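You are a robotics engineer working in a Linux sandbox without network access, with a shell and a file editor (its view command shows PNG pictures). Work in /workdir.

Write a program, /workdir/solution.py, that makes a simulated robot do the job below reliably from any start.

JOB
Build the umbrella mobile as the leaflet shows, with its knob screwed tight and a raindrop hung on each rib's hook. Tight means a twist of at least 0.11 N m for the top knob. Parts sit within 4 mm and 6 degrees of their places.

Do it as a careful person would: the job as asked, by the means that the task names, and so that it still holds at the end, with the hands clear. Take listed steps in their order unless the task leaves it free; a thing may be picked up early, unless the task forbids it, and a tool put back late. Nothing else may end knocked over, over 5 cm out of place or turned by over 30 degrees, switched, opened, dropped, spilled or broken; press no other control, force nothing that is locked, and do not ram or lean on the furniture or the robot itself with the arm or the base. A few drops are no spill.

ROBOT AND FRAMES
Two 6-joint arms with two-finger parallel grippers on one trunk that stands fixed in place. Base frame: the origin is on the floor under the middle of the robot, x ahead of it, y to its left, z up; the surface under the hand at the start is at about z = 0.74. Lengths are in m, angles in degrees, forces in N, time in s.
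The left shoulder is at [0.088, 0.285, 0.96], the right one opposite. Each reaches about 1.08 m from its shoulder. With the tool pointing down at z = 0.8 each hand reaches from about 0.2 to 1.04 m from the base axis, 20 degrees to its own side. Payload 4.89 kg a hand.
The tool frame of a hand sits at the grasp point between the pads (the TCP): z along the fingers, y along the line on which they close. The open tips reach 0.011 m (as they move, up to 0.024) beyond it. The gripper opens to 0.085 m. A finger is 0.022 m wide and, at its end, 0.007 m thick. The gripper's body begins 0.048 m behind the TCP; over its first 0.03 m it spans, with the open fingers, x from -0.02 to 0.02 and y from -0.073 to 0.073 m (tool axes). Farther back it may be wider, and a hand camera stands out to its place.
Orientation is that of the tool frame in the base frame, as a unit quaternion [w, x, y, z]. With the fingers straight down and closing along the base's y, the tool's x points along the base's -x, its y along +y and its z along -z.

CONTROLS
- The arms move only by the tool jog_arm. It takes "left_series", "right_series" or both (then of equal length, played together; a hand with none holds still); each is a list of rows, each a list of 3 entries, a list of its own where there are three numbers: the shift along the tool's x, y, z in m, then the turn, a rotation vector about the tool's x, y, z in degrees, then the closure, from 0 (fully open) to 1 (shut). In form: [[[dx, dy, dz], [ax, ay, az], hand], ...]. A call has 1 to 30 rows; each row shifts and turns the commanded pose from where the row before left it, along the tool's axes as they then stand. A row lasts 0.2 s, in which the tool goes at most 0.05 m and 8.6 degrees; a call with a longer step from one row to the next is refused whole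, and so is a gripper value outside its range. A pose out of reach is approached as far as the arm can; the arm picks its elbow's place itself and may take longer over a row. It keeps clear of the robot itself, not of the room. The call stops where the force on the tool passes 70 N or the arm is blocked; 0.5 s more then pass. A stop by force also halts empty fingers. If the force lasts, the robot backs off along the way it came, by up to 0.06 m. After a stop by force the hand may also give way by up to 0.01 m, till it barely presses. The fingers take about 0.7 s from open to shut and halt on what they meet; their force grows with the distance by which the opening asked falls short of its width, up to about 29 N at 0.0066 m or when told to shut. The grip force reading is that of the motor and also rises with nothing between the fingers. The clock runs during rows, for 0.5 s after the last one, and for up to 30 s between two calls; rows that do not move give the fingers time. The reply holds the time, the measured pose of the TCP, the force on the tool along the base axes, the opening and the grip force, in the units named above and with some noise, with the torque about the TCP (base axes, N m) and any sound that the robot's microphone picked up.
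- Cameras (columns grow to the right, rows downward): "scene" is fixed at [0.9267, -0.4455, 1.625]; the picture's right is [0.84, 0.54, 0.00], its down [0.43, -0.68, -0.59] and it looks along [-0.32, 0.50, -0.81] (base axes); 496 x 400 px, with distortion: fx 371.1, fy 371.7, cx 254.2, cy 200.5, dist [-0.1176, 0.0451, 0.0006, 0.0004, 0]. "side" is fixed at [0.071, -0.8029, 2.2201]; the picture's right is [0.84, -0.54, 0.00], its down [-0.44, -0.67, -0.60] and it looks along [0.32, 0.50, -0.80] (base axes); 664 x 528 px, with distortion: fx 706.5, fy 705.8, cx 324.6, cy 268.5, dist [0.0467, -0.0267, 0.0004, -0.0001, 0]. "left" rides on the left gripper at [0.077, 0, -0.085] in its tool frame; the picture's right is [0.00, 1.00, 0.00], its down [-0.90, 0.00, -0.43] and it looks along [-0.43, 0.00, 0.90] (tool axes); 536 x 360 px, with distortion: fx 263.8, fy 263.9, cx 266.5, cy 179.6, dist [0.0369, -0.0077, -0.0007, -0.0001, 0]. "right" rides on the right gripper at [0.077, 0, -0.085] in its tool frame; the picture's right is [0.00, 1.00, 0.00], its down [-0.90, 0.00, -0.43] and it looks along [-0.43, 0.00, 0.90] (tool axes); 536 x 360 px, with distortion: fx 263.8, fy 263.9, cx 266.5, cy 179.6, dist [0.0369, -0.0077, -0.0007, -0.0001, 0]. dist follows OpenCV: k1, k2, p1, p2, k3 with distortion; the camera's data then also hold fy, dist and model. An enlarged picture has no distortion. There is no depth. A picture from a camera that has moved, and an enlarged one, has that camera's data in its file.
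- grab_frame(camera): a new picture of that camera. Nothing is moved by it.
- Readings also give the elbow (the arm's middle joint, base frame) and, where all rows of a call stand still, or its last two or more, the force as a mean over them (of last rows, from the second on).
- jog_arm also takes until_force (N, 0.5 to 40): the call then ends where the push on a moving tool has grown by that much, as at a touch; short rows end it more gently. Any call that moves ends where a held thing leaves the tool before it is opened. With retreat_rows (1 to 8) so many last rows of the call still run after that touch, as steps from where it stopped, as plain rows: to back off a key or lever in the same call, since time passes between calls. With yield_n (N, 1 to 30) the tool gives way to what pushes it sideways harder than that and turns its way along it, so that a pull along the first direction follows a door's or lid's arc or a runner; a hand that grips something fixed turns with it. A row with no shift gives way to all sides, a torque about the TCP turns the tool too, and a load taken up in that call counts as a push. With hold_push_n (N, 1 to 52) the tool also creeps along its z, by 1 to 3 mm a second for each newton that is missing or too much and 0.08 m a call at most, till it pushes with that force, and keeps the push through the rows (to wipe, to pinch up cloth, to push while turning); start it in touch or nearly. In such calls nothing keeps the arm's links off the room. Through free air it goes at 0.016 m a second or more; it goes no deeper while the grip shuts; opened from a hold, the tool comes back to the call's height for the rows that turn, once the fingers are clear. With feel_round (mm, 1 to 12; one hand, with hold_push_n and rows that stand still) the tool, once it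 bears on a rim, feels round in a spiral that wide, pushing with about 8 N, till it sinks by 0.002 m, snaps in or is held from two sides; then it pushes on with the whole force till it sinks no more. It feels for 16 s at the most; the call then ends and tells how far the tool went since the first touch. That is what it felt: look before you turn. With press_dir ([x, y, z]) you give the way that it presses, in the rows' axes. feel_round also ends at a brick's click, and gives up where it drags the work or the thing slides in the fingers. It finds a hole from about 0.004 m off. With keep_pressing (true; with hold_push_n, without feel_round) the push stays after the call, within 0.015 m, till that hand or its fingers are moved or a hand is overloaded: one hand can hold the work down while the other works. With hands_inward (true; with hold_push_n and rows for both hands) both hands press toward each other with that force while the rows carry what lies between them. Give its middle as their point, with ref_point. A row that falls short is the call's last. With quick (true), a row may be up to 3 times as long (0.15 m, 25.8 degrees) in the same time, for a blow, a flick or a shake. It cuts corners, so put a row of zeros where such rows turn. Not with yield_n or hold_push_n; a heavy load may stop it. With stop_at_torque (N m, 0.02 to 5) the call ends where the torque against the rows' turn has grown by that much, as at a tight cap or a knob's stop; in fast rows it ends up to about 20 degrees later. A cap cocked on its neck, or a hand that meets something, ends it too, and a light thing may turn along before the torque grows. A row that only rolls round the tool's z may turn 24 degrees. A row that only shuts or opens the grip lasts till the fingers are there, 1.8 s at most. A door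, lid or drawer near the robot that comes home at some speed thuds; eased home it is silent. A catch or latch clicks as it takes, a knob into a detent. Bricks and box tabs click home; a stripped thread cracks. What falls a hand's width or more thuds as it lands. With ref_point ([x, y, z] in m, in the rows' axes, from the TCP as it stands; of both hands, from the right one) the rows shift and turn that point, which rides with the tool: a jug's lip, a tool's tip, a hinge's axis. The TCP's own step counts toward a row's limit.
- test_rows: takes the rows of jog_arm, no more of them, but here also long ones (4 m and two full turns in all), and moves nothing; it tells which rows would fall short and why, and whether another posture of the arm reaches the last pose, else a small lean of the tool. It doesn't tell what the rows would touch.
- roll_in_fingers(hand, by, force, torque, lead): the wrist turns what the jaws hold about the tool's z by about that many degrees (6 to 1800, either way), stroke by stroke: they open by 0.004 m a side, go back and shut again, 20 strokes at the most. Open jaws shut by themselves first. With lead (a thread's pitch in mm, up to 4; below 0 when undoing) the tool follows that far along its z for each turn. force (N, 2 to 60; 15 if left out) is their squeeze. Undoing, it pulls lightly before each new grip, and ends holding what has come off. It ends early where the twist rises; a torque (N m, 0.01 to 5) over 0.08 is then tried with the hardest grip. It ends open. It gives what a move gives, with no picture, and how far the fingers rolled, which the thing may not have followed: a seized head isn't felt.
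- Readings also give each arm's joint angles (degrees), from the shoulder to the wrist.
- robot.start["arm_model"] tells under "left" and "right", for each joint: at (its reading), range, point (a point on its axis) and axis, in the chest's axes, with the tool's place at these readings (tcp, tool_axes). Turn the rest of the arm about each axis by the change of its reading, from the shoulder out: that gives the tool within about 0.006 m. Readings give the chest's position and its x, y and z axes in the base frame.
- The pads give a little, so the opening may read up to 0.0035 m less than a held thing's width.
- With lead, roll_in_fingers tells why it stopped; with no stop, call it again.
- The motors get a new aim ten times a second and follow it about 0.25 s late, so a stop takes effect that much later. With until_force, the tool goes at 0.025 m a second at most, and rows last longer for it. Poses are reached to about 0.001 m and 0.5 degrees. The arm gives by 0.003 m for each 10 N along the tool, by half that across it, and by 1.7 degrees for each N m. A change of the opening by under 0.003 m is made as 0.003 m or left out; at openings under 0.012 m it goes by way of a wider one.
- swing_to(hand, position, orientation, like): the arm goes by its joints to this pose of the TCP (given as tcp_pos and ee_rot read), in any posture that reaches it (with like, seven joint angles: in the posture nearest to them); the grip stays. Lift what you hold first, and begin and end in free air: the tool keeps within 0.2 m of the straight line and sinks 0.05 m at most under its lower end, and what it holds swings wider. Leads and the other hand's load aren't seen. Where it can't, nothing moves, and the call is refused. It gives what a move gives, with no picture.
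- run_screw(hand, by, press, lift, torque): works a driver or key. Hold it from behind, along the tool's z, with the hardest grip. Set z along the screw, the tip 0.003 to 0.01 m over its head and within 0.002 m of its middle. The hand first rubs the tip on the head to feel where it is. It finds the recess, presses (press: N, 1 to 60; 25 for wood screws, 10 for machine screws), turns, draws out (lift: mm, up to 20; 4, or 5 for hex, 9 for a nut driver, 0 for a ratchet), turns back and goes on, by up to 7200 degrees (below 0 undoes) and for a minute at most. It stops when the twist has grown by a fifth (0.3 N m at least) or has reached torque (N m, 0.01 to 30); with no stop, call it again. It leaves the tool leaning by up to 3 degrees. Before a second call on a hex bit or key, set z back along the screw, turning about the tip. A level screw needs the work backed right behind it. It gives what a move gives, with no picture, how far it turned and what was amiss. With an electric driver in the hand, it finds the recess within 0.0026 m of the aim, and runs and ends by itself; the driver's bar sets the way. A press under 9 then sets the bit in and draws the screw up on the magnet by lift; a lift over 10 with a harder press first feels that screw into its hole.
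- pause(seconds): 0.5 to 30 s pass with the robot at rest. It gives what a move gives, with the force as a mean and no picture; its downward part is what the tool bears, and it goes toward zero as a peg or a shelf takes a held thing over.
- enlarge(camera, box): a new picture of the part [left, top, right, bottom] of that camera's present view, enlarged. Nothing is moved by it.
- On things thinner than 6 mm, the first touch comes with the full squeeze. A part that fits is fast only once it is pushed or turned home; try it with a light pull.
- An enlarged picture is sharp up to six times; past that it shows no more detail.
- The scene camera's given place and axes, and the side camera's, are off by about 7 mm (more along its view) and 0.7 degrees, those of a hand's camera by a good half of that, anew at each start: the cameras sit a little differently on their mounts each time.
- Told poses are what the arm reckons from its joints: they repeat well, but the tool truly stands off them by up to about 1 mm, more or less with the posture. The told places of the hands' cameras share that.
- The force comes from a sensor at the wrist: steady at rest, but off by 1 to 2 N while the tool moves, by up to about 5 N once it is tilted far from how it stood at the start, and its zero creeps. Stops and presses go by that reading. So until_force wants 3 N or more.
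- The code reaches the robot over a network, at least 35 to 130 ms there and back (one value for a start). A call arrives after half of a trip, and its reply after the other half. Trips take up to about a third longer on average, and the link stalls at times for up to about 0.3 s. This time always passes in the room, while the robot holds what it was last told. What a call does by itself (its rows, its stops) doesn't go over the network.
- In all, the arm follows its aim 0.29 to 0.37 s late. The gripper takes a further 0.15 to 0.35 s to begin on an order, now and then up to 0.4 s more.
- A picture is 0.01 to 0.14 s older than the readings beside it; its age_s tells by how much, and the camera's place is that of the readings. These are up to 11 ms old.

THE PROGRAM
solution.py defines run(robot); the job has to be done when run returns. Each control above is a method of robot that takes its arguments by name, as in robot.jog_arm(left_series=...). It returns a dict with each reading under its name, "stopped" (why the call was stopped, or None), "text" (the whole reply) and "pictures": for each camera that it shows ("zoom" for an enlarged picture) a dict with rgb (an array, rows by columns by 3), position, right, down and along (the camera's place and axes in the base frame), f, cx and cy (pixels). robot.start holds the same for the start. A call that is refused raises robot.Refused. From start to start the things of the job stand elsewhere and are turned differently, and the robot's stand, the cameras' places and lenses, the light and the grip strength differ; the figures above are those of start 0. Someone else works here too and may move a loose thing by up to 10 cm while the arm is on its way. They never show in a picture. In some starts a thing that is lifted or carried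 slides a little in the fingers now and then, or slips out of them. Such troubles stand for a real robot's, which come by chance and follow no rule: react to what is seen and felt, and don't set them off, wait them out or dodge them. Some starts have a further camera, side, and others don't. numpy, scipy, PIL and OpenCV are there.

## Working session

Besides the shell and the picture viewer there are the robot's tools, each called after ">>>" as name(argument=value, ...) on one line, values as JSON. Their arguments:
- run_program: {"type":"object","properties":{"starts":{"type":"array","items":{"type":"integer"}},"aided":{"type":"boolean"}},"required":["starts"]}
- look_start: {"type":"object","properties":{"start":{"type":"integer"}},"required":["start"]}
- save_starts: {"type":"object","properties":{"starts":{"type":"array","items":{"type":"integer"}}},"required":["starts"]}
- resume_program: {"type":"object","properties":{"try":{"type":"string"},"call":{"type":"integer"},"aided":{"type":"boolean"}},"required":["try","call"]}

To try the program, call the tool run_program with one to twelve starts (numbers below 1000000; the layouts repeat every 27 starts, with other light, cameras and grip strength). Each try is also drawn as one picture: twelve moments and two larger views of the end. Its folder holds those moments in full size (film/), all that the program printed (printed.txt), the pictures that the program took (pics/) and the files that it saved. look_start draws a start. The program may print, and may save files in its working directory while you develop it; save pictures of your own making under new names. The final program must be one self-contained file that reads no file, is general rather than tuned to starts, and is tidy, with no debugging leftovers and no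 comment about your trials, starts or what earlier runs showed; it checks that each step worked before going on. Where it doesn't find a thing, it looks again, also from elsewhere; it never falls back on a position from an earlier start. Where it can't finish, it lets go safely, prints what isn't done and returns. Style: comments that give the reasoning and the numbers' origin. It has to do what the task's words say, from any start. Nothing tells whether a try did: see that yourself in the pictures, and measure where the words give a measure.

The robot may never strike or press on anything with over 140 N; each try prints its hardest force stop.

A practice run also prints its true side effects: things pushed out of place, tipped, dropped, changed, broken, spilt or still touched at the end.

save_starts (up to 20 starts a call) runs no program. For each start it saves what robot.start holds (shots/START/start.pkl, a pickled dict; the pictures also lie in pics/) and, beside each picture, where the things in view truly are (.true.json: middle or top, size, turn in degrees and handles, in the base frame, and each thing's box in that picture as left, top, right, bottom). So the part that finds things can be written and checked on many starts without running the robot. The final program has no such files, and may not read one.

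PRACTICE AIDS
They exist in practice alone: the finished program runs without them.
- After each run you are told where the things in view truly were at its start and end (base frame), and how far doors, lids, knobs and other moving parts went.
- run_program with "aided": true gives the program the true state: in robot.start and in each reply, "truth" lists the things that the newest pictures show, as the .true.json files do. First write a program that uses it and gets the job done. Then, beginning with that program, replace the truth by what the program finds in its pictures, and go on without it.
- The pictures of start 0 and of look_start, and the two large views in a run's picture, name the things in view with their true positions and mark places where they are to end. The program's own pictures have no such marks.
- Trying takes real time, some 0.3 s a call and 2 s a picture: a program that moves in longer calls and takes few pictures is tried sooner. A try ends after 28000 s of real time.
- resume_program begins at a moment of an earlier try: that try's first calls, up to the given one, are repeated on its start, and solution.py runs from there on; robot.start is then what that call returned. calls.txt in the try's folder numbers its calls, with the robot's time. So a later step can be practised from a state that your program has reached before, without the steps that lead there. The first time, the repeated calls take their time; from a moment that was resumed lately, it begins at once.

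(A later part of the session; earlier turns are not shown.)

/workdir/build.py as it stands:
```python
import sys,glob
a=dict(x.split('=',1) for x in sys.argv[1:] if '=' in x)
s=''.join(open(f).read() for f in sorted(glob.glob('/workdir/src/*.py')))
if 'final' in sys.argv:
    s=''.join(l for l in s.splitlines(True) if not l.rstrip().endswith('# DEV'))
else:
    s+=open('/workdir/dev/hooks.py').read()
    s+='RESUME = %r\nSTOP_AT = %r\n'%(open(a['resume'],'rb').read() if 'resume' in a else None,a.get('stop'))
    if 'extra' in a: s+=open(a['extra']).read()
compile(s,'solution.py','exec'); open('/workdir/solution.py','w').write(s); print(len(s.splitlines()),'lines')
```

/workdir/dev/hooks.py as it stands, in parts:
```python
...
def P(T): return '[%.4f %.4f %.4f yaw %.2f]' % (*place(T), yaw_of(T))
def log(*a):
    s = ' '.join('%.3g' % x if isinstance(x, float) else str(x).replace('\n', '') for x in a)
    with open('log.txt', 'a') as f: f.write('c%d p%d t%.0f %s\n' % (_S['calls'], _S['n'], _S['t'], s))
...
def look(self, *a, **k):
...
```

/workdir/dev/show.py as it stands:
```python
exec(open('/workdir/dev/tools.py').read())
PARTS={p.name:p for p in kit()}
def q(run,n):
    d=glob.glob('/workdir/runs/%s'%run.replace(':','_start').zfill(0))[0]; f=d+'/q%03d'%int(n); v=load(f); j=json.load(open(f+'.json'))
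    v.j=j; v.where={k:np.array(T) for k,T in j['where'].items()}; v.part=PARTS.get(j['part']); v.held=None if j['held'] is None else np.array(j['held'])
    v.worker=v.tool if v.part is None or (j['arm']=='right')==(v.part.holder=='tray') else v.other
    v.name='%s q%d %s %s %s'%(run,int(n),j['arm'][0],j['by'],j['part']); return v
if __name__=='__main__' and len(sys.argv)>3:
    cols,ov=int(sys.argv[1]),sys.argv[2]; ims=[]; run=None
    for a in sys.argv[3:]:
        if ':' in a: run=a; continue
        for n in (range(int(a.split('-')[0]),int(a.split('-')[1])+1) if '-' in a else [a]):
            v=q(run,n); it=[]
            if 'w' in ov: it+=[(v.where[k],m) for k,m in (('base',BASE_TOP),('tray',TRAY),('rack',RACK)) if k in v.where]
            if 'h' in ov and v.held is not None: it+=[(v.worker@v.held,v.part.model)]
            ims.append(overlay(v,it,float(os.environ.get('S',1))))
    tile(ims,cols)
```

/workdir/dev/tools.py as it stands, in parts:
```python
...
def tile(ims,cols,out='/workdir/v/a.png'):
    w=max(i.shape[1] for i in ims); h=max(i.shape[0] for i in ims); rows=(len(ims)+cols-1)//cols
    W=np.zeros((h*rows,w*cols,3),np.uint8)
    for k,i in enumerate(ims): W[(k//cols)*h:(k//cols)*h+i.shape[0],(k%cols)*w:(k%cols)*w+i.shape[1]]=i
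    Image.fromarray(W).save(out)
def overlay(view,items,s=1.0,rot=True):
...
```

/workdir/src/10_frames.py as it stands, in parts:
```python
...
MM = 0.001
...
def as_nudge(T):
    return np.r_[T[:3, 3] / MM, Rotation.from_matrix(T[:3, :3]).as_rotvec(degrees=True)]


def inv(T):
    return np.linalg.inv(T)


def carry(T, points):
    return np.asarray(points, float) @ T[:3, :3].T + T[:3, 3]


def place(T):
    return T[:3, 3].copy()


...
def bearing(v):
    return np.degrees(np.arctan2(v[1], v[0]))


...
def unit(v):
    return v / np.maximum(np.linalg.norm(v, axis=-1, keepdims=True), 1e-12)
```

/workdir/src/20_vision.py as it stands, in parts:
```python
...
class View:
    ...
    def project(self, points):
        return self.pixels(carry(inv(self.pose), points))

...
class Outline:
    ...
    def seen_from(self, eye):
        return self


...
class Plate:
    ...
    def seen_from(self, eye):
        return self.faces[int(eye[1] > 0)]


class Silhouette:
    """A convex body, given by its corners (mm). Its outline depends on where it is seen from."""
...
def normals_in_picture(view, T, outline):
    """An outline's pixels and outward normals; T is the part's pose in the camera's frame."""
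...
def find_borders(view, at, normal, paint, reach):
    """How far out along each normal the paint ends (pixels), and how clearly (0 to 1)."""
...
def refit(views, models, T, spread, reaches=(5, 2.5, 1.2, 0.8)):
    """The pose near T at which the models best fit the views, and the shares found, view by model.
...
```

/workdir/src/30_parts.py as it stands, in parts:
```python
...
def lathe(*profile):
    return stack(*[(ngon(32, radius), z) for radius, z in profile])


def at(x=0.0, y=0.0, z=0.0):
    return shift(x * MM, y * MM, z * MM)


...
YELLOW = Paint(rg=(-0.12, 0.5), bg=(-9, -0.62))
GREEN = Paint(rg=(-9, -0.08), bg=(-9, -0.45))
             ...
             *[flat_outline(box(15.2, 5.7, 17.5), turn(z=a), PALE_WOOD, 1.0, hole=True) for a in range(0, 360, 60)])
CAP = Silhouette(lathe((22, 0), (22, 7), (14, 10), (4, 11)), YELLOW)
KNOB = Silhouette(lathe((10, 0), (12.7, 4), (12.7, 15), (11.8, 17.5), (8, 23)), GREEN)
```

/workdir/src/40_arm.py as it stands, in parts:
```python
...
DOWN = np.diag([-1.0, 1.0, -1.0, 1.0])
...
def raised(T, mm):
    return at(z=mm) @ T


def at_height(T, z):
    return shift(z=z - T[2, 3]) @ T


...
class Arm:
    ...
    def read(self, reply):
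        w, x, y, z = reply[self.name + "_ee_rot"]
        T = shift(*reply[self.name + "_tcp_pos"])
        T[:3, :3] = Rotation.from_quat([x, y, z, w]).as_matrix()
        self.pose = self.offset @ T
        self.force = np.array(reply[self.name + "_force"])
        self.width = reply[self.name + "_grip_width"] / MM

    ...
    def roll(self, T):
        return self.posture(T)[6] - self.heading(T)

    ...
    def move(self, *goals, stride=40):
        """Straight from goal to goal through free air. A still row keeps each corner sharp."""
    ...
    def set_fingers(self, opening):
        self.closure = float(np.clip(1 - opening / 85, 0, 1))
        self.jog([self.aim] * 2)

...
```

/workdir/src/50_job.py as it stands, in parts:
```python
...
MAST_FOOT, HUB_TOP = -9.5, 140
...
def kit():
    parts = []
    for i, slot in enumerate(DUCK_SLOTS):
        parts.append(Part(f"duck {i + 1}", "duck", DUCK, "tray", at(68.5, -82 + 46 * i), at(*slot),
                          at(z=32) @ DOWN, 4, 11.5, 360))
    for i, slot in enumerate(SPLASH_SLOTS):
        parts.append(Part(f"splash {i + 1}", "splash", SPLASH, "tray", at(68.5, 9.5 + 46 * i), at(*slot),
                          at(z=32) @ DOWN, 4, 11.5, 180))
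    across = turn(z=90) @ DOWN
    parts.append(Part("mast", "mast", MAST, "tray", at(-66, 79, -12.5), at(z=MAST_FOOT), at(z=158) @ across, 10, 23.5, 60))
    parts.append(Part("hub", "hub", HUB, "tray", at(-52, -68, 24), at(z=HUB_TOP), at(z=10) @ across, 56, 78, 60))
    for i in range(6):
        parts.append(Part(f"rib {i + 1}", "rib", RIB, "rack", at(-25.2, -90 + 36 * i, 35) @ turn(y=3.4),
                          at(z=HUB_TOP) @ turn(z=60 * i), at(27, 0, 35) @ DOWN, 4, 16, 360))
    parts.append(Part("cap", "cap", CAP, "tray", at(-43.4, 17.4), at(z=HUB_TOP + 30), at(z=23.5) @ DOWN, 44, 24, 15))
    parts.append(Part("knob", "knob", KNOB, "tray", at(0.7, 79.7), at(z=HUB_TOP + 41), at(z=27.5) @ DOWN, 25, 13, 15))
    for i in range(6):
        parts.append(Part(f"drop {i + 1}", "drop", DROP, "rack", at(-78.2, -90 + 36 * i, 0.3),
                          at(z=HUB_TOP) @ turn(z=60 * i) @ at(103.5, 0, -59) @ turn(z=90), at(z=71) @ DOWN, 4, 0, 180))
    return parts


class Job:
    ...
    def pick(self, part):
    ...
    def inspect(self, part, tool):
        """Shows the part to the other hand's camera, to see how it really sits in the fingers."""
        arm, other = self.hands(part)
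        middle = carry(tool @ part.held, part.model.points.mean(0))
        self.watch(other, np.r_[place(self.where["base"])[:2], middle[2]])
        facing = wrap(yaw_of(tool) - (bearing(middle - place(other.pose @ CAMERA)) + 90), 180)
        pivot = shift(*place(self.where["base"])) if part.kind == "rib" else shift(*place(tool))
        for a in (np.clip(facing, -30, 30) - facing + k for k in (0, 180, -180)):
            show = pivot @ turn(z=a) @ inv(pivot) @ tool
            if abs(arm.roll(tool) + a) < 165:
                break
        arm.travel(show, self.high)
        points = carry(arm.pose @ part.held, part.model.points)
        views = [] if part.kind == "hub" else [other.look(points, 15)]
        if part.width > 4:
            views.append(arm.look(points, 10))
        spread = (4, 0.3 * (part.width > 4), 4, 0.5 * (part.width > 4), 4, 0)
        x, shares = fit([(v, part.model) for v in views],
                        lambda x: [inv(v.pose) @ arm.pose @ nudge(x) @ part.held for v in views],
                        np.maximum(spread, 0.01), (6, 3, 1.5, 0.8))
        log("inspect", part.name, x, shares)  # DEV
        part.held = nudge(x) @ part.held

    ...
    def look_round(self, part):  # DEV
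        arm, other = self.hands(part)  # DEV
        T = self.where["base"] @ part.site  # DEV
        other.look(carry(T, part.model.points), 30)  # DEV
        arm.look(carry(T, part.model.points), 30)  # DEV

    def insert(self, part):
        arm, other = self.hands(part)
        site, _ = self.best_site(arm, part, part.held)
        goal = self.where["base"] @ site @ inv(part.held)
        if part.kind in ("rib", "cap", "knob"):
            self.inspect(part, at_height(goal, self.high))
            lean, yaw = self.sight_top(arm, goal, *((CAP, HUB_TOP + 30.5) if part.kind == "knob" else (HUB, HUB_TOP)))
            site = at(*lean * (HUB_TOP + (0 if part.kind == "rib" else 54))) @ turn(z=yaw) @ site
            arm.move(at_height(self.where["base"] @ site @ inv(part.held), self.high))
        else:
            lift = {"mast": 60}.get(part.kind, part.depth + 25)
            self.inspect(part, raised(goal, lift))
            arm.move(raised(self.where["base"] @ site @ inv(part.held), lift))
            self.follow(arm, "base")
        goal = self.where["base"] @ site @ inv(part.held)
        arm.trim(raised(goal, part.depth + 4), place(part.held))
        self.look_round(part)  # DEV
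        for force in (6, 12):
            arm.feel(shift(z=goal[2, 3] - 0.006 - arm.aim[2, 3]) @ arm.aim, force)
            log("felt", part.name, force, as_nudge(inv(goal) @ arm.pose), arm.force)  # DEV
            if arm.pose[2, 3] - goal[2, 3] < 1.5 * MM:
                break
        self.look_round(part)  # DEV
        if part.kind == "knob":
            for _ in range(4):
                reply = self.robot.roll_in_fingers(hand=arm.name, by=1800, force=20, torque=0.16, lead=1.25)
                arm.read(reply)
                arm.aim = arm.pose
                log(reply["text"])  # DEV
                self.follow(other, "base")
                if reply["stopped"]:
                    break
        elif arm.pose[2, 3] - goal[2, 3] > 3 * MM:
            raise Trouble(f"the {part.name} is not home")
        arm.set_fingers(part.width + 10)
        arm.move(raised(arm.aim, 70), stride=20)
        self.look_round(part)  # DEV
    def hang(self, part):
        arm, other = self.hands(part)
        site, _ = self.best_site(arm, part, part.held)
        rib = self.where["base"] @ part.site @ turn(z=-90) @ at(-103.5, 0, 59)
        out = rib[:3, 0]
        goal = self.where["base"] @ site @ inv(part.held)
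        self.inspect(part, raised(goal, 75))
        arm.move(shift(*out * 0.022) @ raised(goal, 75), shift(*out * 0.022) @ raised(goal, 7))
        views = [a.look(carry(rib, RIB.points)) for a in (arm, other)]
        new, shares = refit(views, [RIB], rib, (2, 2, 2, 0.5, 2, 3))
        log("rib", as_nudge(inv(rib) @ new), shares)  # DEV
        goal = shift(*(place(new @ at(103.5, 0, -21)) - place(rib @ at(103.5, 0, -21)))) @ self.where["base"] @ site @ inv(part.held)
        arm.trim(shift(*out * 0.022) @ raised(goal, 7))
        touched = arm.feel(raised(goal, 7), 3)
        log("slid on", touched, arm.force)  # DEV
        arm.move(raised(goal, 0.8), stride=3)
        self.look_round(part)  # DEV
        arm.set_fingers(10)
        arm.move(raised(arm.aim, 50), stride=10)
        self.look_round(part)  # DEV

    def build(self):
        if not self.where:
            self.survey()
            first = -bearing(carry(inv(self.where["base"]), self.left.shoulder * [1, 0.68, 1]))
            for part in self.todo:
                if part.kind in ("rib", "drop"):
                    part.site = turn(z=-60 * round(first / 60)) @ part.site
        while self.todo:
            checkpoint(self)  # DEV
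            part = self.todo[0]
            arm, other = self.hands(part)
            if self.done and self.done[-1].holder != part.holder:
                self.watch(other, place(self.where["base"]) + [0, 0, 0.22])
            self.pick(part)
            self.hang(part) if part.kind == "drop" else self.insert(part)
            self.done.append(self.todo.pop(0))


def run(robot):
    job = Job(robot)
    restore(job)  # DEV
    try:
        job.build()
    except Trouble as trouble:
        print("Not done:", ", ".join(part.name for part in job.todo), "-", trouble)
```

View /workdir/v/a.png

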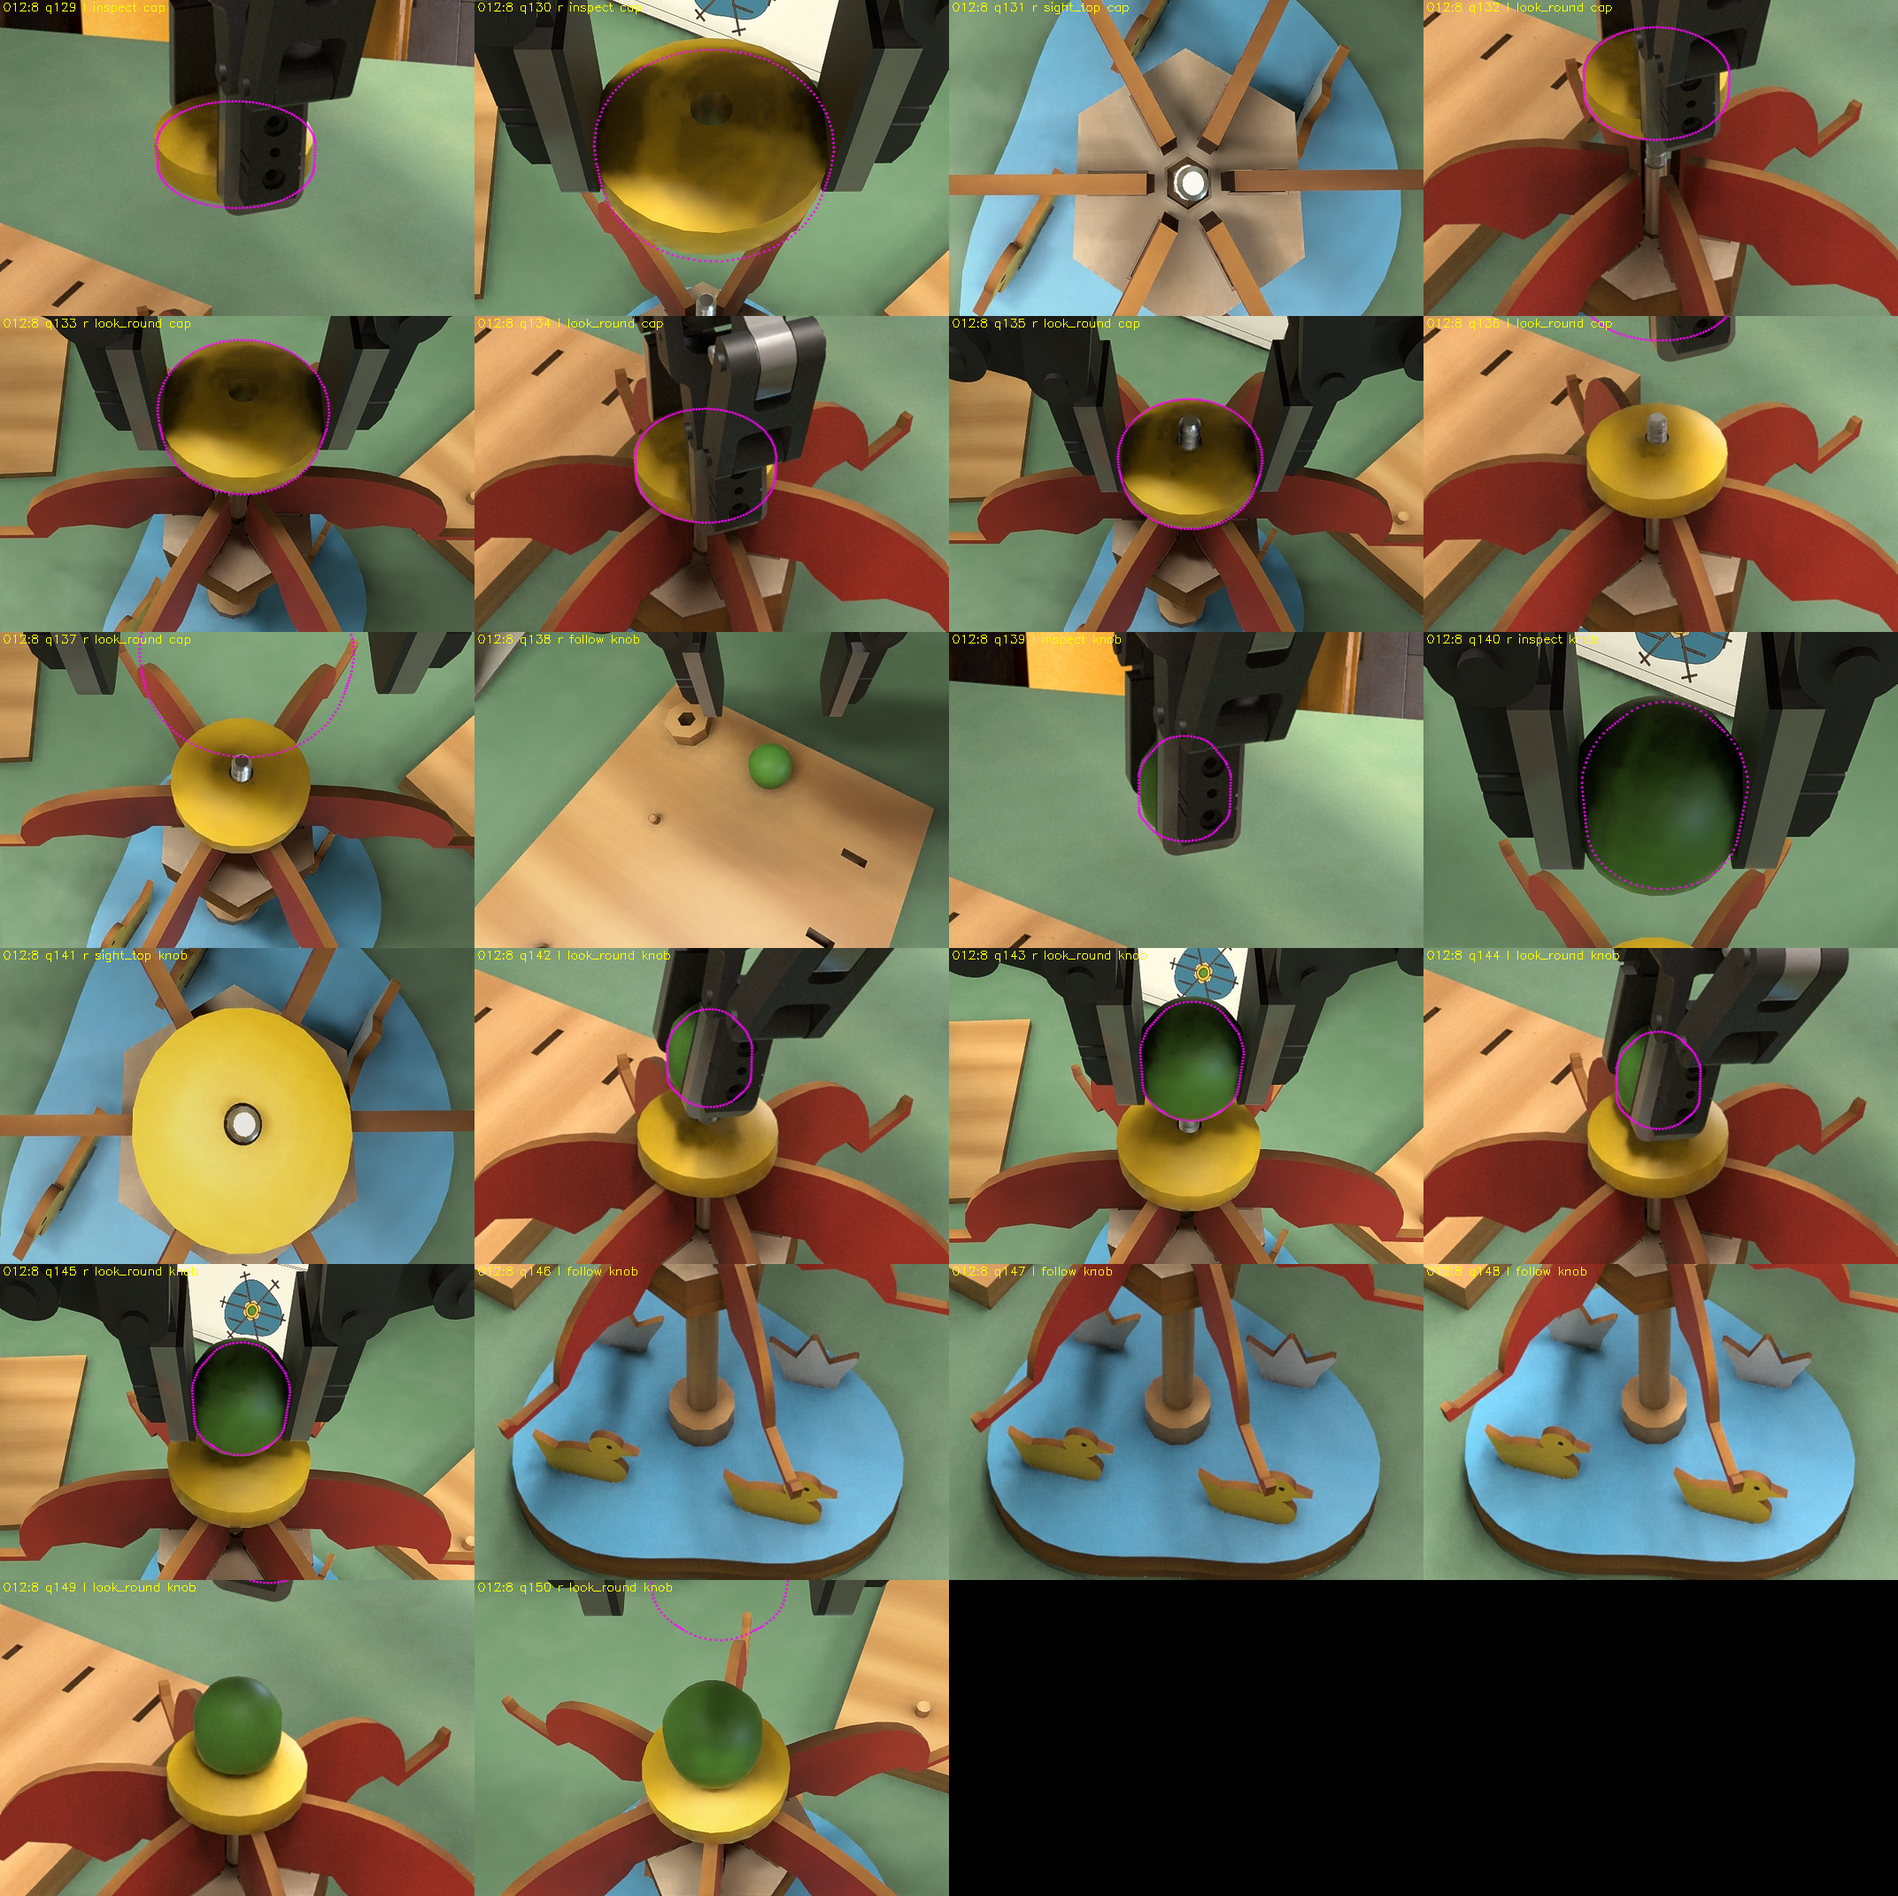

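```bash
cd /workdir && python3 dev/show.py 4 h 012:8 151-162 195-198
```

```text
(no output)
```

View /workdir/v/a.png

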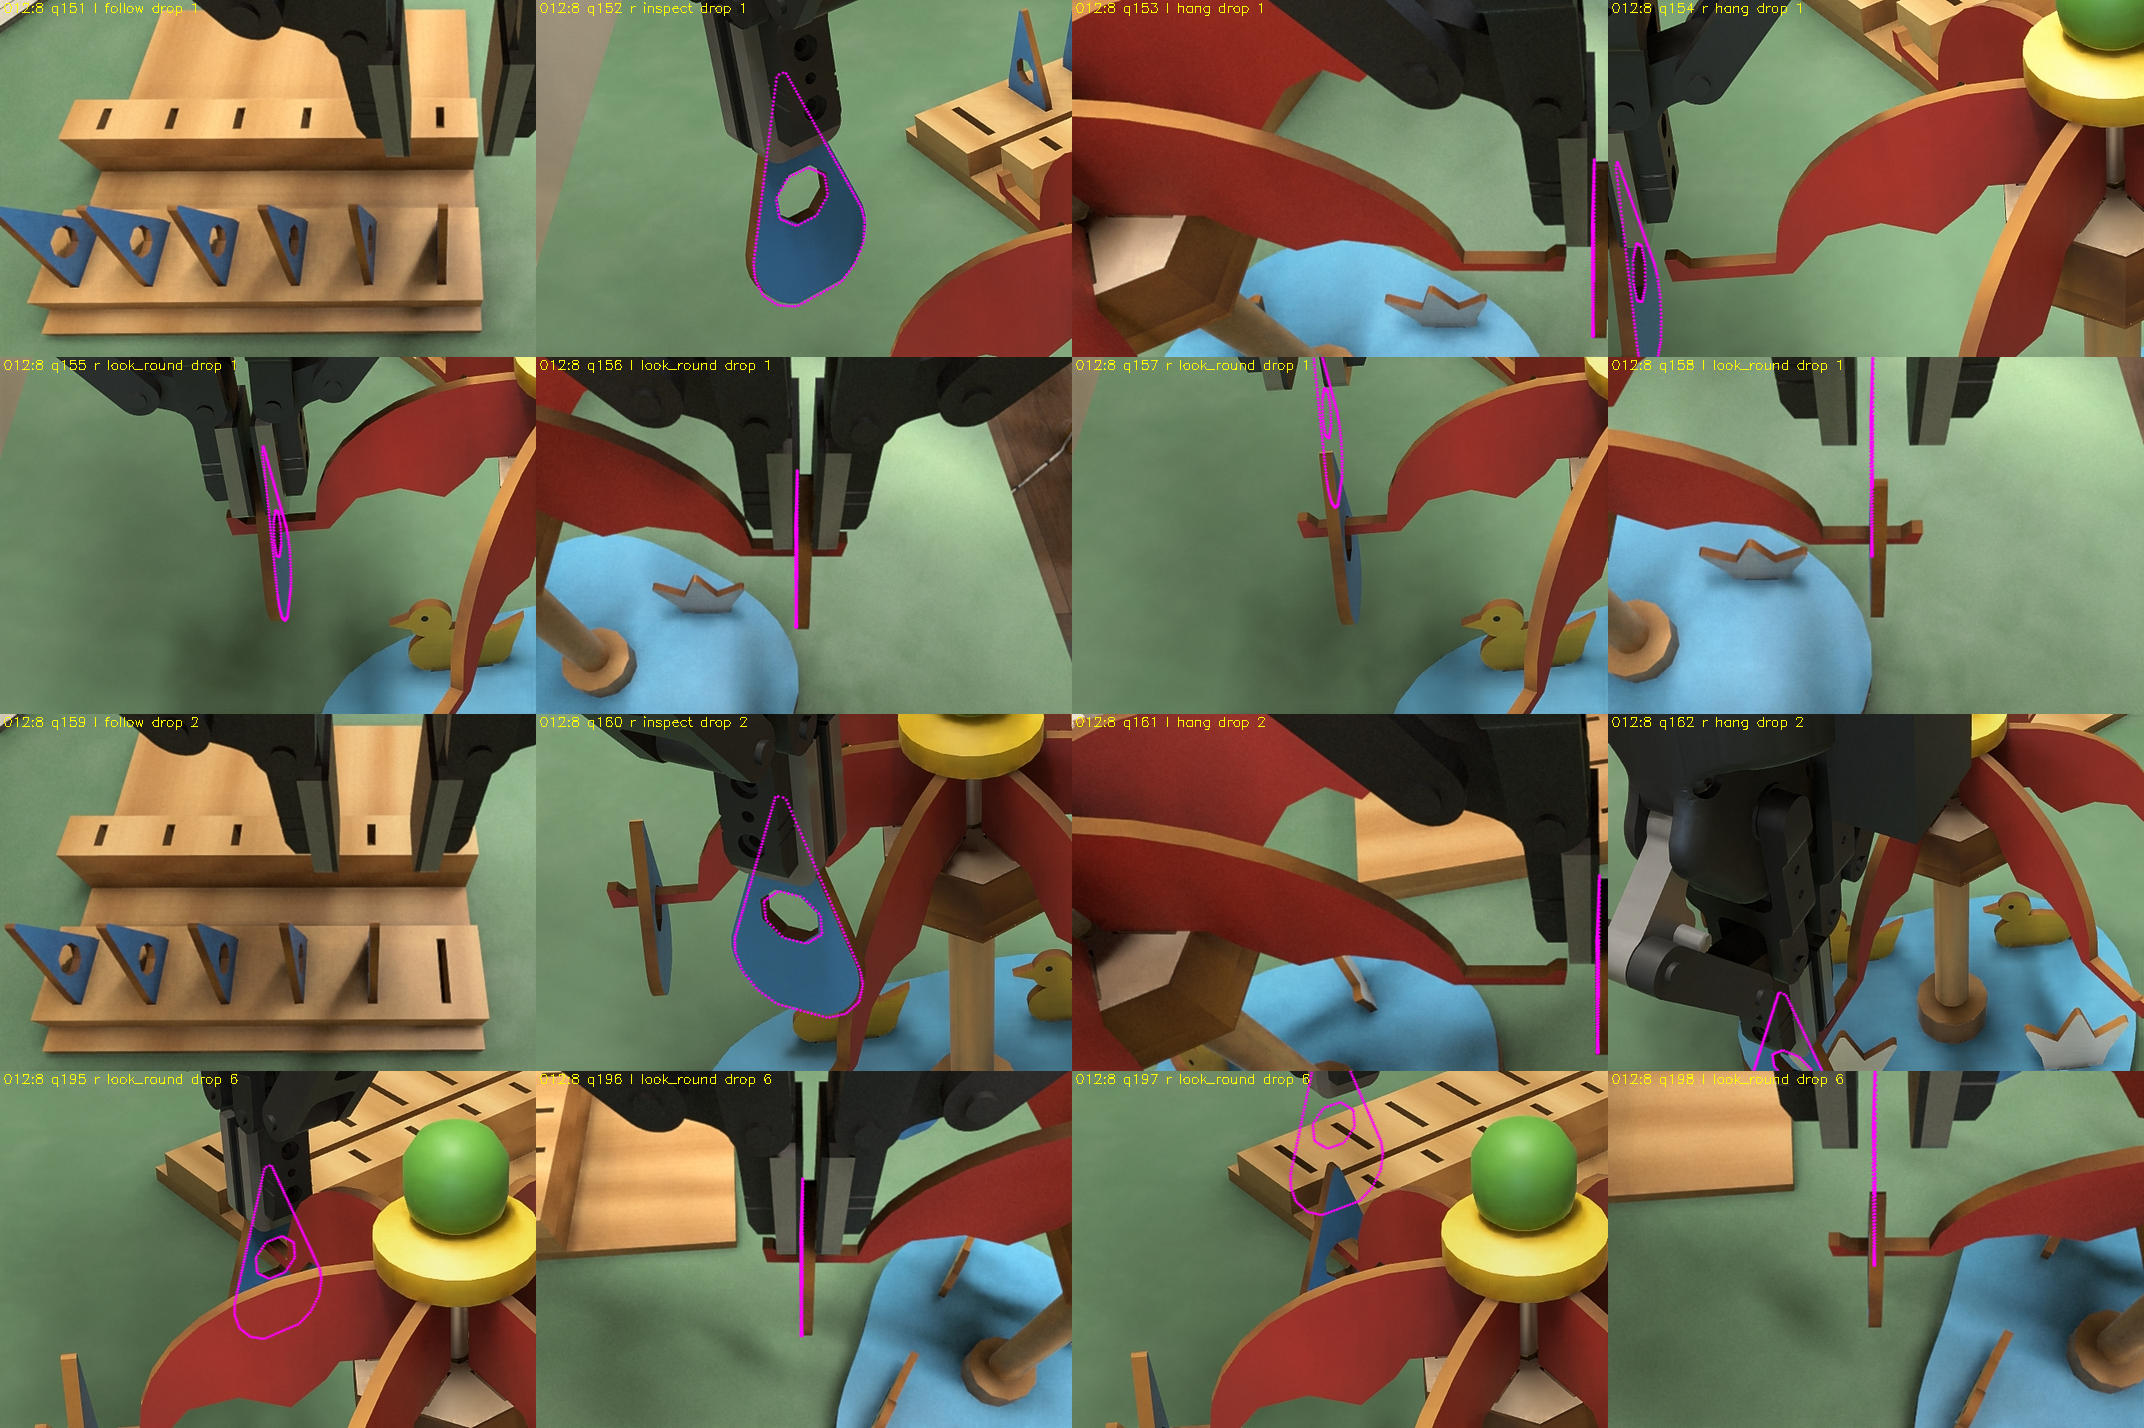

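```bash
cd /workdir && cat > /tmp/a.py <<'E'
exec(open('/workdir/dev/show.py').read().split("if __name__")[0])
ims=[]
for n in (136,149,197,150):
    v=q('012:8',n); B=v.where['base']
    eye=place(v.pose); b=bearing(eye-place(B))
    # vertical plane through the axis facing the camera is distorted by perspective; show overlay of rings instead
    T=B@at(z=HUB_TOP+30)
    Tc,sh=refit([v],[CAP],T,(3,3,3,0,0,0),(4,2,1,.6)); print(n,'cap',as_nudge(inv(T)@Tc),sh)
    it=[(Tc,CAP)]
    if n!=136:
        K=Tc@at(z=11); it.append((K,KNOB))
    im=overlay(v,it,2.0)
    c=v.project(place(Tc@at(z=15)))*2; c=np.array(im.shape[1::-1])-c; c=c.astype(int)
    ims.append(im[max(c[1]-260,0):c[1]+200,max(c[0]-230,0):c[0]+230])
tile(ims,4)
E
python3 /tmp/a.py
```

```text
136 cap [-0.011 -2.991  6.314  0.     0.     0.   ] [[0.752]]
149 cap [ 0.178 -0.553  1.812  0.     0.     0.   ] [[0.523]]
197 cap [ 0.659 -1.154  1.027  0.     0.     0.   ] [[0.431]]
150 cap [ 0.655 -0.345  2.276  0.     0.     0.   ] [[0.569]]
```

View /workdir/v/a.png

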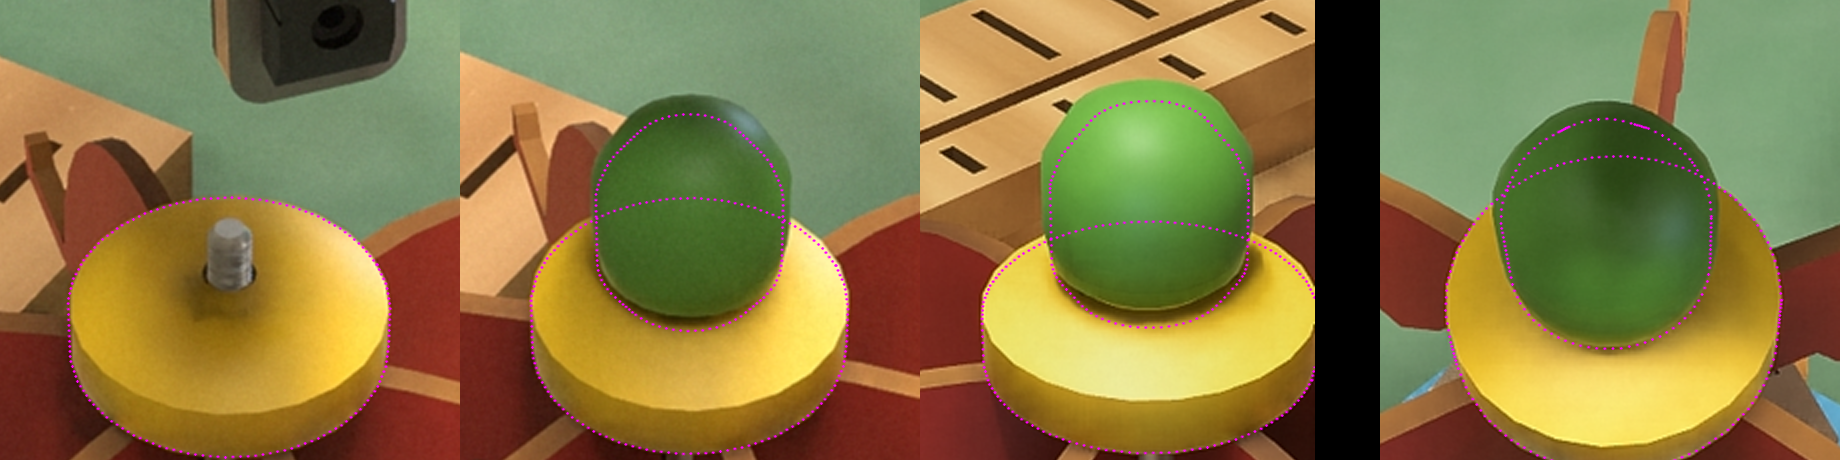

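```bash
cd /workdir && cat > /tmp/a.py <<'E'
exec(open('/workdir/dev/show.py').read().split("if __name__")[0])
from scipy.optimize import least_squares
vs=[q('012:8',n) for n in (149,197,150)]; vc=[q('012:8',n) for n in (136,137,141)]
def models(p):
    cap=Silhouette(lathe((p[0],0),(p[0],p[1]),(4,p[2])),YELLOW)
    knob=Silhouette(lathe((p[3],0),(p[4],p[5]),(p[6],p[7]),(p[8],p[9]),(p[10],p[11])),GREEN,0.7)
    return cap,knob
p0=np.array([22,7,11, 10,12.7,4,13,16,11.5,21,7,25,  32,13, 0,0,0,0, 0,0,0,0,0,0.])
sig=np.array([2,3,1, 3,3,3,3,3,3,3,3,3, 3,2, 2,2,2,2, .5,.5,.5,.5,.5,.5])
def items(p):
    cap,knob=models(p); out=[]
    for i,v in enumerate(vs):
        T=v.where['base']@at(p[14]+p[18+2*i],p[15]+p[19+2*i],HUB_TOP+p[12]); out+=[(v,T,cap),(v,T@at(z=p[13]),knob)]
    for v in vc: out.append((v,v.where['base']@at(p[16],p[17],HUB_TOP+p[12]),cap))
    return out
p=p0.copy()
for reach in (25,15,8,5,4):
    E=[]
    for v,T,m in items(p):
        Tc=inv(v.pose)@T; o=m.seen_from(place(inv(Tc))); a,n=normals_in_picture(v,Tc,o); off,sc=find_borders(v,a,n,o.paint,reach)
        E.append((a+off[:,None]*n)[sc>0.3])
    def res(p):
        r=[]
        for (v,T,m),e in zip(items(p),E):
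            h=cv2.convexHull(v.project(carry(T,m.points)).astype(np.float32))[:,0].astype(float)
            px=v.project(carry(T,m.points)); h=px[cv2.convexHull(px.astype(np.float32),returnPoints=False)[:,0]]
            d=unit(np.roll(h,-1,0)-h); n=d[:,::-1]*[1,-1]; n*=np.sign(np.sum(n*(h-h.mean(0)),1))[:,None]
            r.append(np.max(np.einsum('ijk,jk->ij',e[:,None]-h[None],n),1))
        return np.r_[np.concatenate(r),(p-p0)/sig]
    p=least_squares(res,p,loss='cauchy',f_scale=max(reach/6,.7),diff_step=None,x_scale=1).x
    print(p,[len(e) for e in E])
ims=[]
for v in vs+vc:
    it=[(T,m) for w,T,m in items(p) if w is v]
    im=overlay(v,it,1.5); c=v.project(place(it[0][0]@at(z=15)))*1.5; c=(np.array(im.shape[1::-1])-c).astype(int)
    ims.append(im[max(c[1]-190,0):c[1]+170,max(c[0]-190,0):c[0]+190])
tile(ims,3)
E
python3 /tmp/a.py
```

```text
[21.765  8.236 11.    11.153 13.233  4.624 13.431 14.693  9.79  21.068  6.008 23.194 32.894 14.678  1.061 -0.166 -0.102  0.275 -0.428 -1.488  0.105  1.587  0.384 -0.029] [90, 141, 107, 132, 104, 155, 115, 153, 134]
[21.795  8.286 11.    11.073 13.229  4.805 13.438 14.844  9.838 21.146  6.065 23.258 32.771 14.648  1.055 -0.187 -0.038  0.301 -0.43  -1.38   0.065  1.521  0.428 -0.003] [80, 132, 92, 143, 95, 164, 103, 154, 134]
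[21.813  8.265 11.    11.04  13.23   4.881 13.442 14.928  9.878 21.183  6.153 23.274 32.701 14.586  1.047 -0.19  -0.006  0.319 -0.438 -1.318  0.062  1.402  0.421 -0.002] [82, 132, 91, 142, 93, 164, 111, 153, 135]
[21.827  8.291 11.    10.998 13.242  4.971 13.447 14.994  9.888 21.234  6.293 23.251 32.579 14.546  1.046 -0.192  0.016  0.331 -0.479 -1.207  0.048  1.217  0.358 -0.011] [88, 134, 91, 141, 94, 164, 116, 134, 135]
[21.829  8.319 11.    10.985 13.251  5.049 13.448 15.029  9.892 21.259  6.373 23.236 32.513 14.536  1.056 -0.194  0.019  0.336 -0.498 -1.143  0.033  1.134  0.316 -0.013] [89, 134, 91, 145, 95, 163, 121, 125, 134]
```

View /workdir/v/a.png

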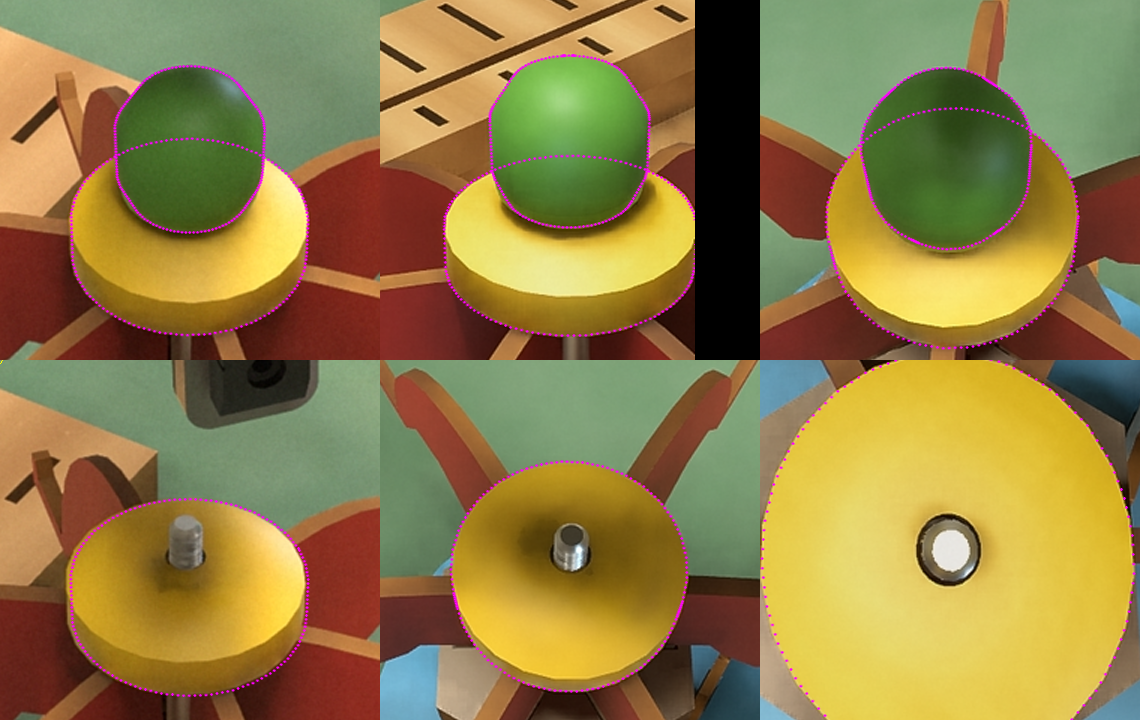

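```bash
cd /workdir && python3 - <<'E'
s=open('src/30_parts.py').read()
s=s.replace("CAP = Silhouette(lathe((22, 0), (22, 7), (14, 10), (4, 11)), YELLOW)","CAP = Silhouette(lathe((21.8, 0), (21.8, 8.3), (4, 14)), YELLOW)")
s=s.replace("KNOB = Silhouette(lathe((10, 0), (12.7, 4), (12.7, 15), (11.8, 17.5), (8, 23)), GREEN)","KNOB = Silhouette(lathe((11, 0), (13.3, 5), (13.4, 15), (9.9, 21.3), (6.4, 23.2)), GREEN)")
open('src/30_parts.py','w').write(s)
s=open('src/50_job.py').read()
s=s.replace("at(z=HUB_TOP + 30), at(z=23.5) @ DOWN, 44, 24, 15)","at(z=HUB_TOP + 32.5), at(z=23.5) @ DOWN, 43, 22, 15)")
s=s.replace("at(z=HUB_TOP + 41), at(z=27.5) @ DOWN, 25, 13, 15)","at(z=HUB_TOP + 47), at(z=27.5) @ DOWN, 25, 8, 15)")
s=s.replace("(CAP, HUB_TOP + 30.5)","(CAP, HUB_TOP + 32.5)")
s=s.replace("0.5 * (part.width > 4), 4, 0)","0.5 * (part.width > 4), 4 * (part.kind != 'knob'), 0)")
s=s.replace("""        self.look_round(part)  # DEV
        for force in (6, 12):""","""        for force in (6, 12):""")
s=s.replace("""            if arm.pose[2, 3] - goal[2, 3] < 1.5 * MM:
                break
        self.look_round(part)  # DEV
""","""            if arm.pose[2, 3] - goal[2, 3] < 1.5 * MM or part.kind == "knob":
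                break
""")
s=s.replace("""        arm.move(raised(goal, 0.8), stride=3)
        self.look_round(part)  # DEV
""","""        arm.move(raised(goal, 0.8), stride=3)
""")
s=s.replace("""                log(reply["text"])  # DEV""","""                log(reply["text"][-150:], arm.pose[2, 3] * 1000 - goal[2, 3] * 1000)  # DEV""")
s=s.replace("""            self.pick(part)
            self.hang(part) if part.kind == "drop" else self.insert(part)
""","""            try:
                self.pick(part)
                self.hang(part) if part.kind == "drop" else self.insert(part)
            except Trouble as t:
                log("TROUBLE", part.name, t, P(arm.pose), arm.width)
                self.robot.grab_frame(camera="scene")
                arm.look(); other.look()
                arm.set_fingers(part.width + 10)
                arm.move(at_height(arm.aim, self.high + 0.03))
                arm.look()
                if part.kind in ("mast", "hub", "cap"):
                    raise
""")
open('src/50_job.py','w').write(s)
E
python3 build.py
```

```text
998 lines
```

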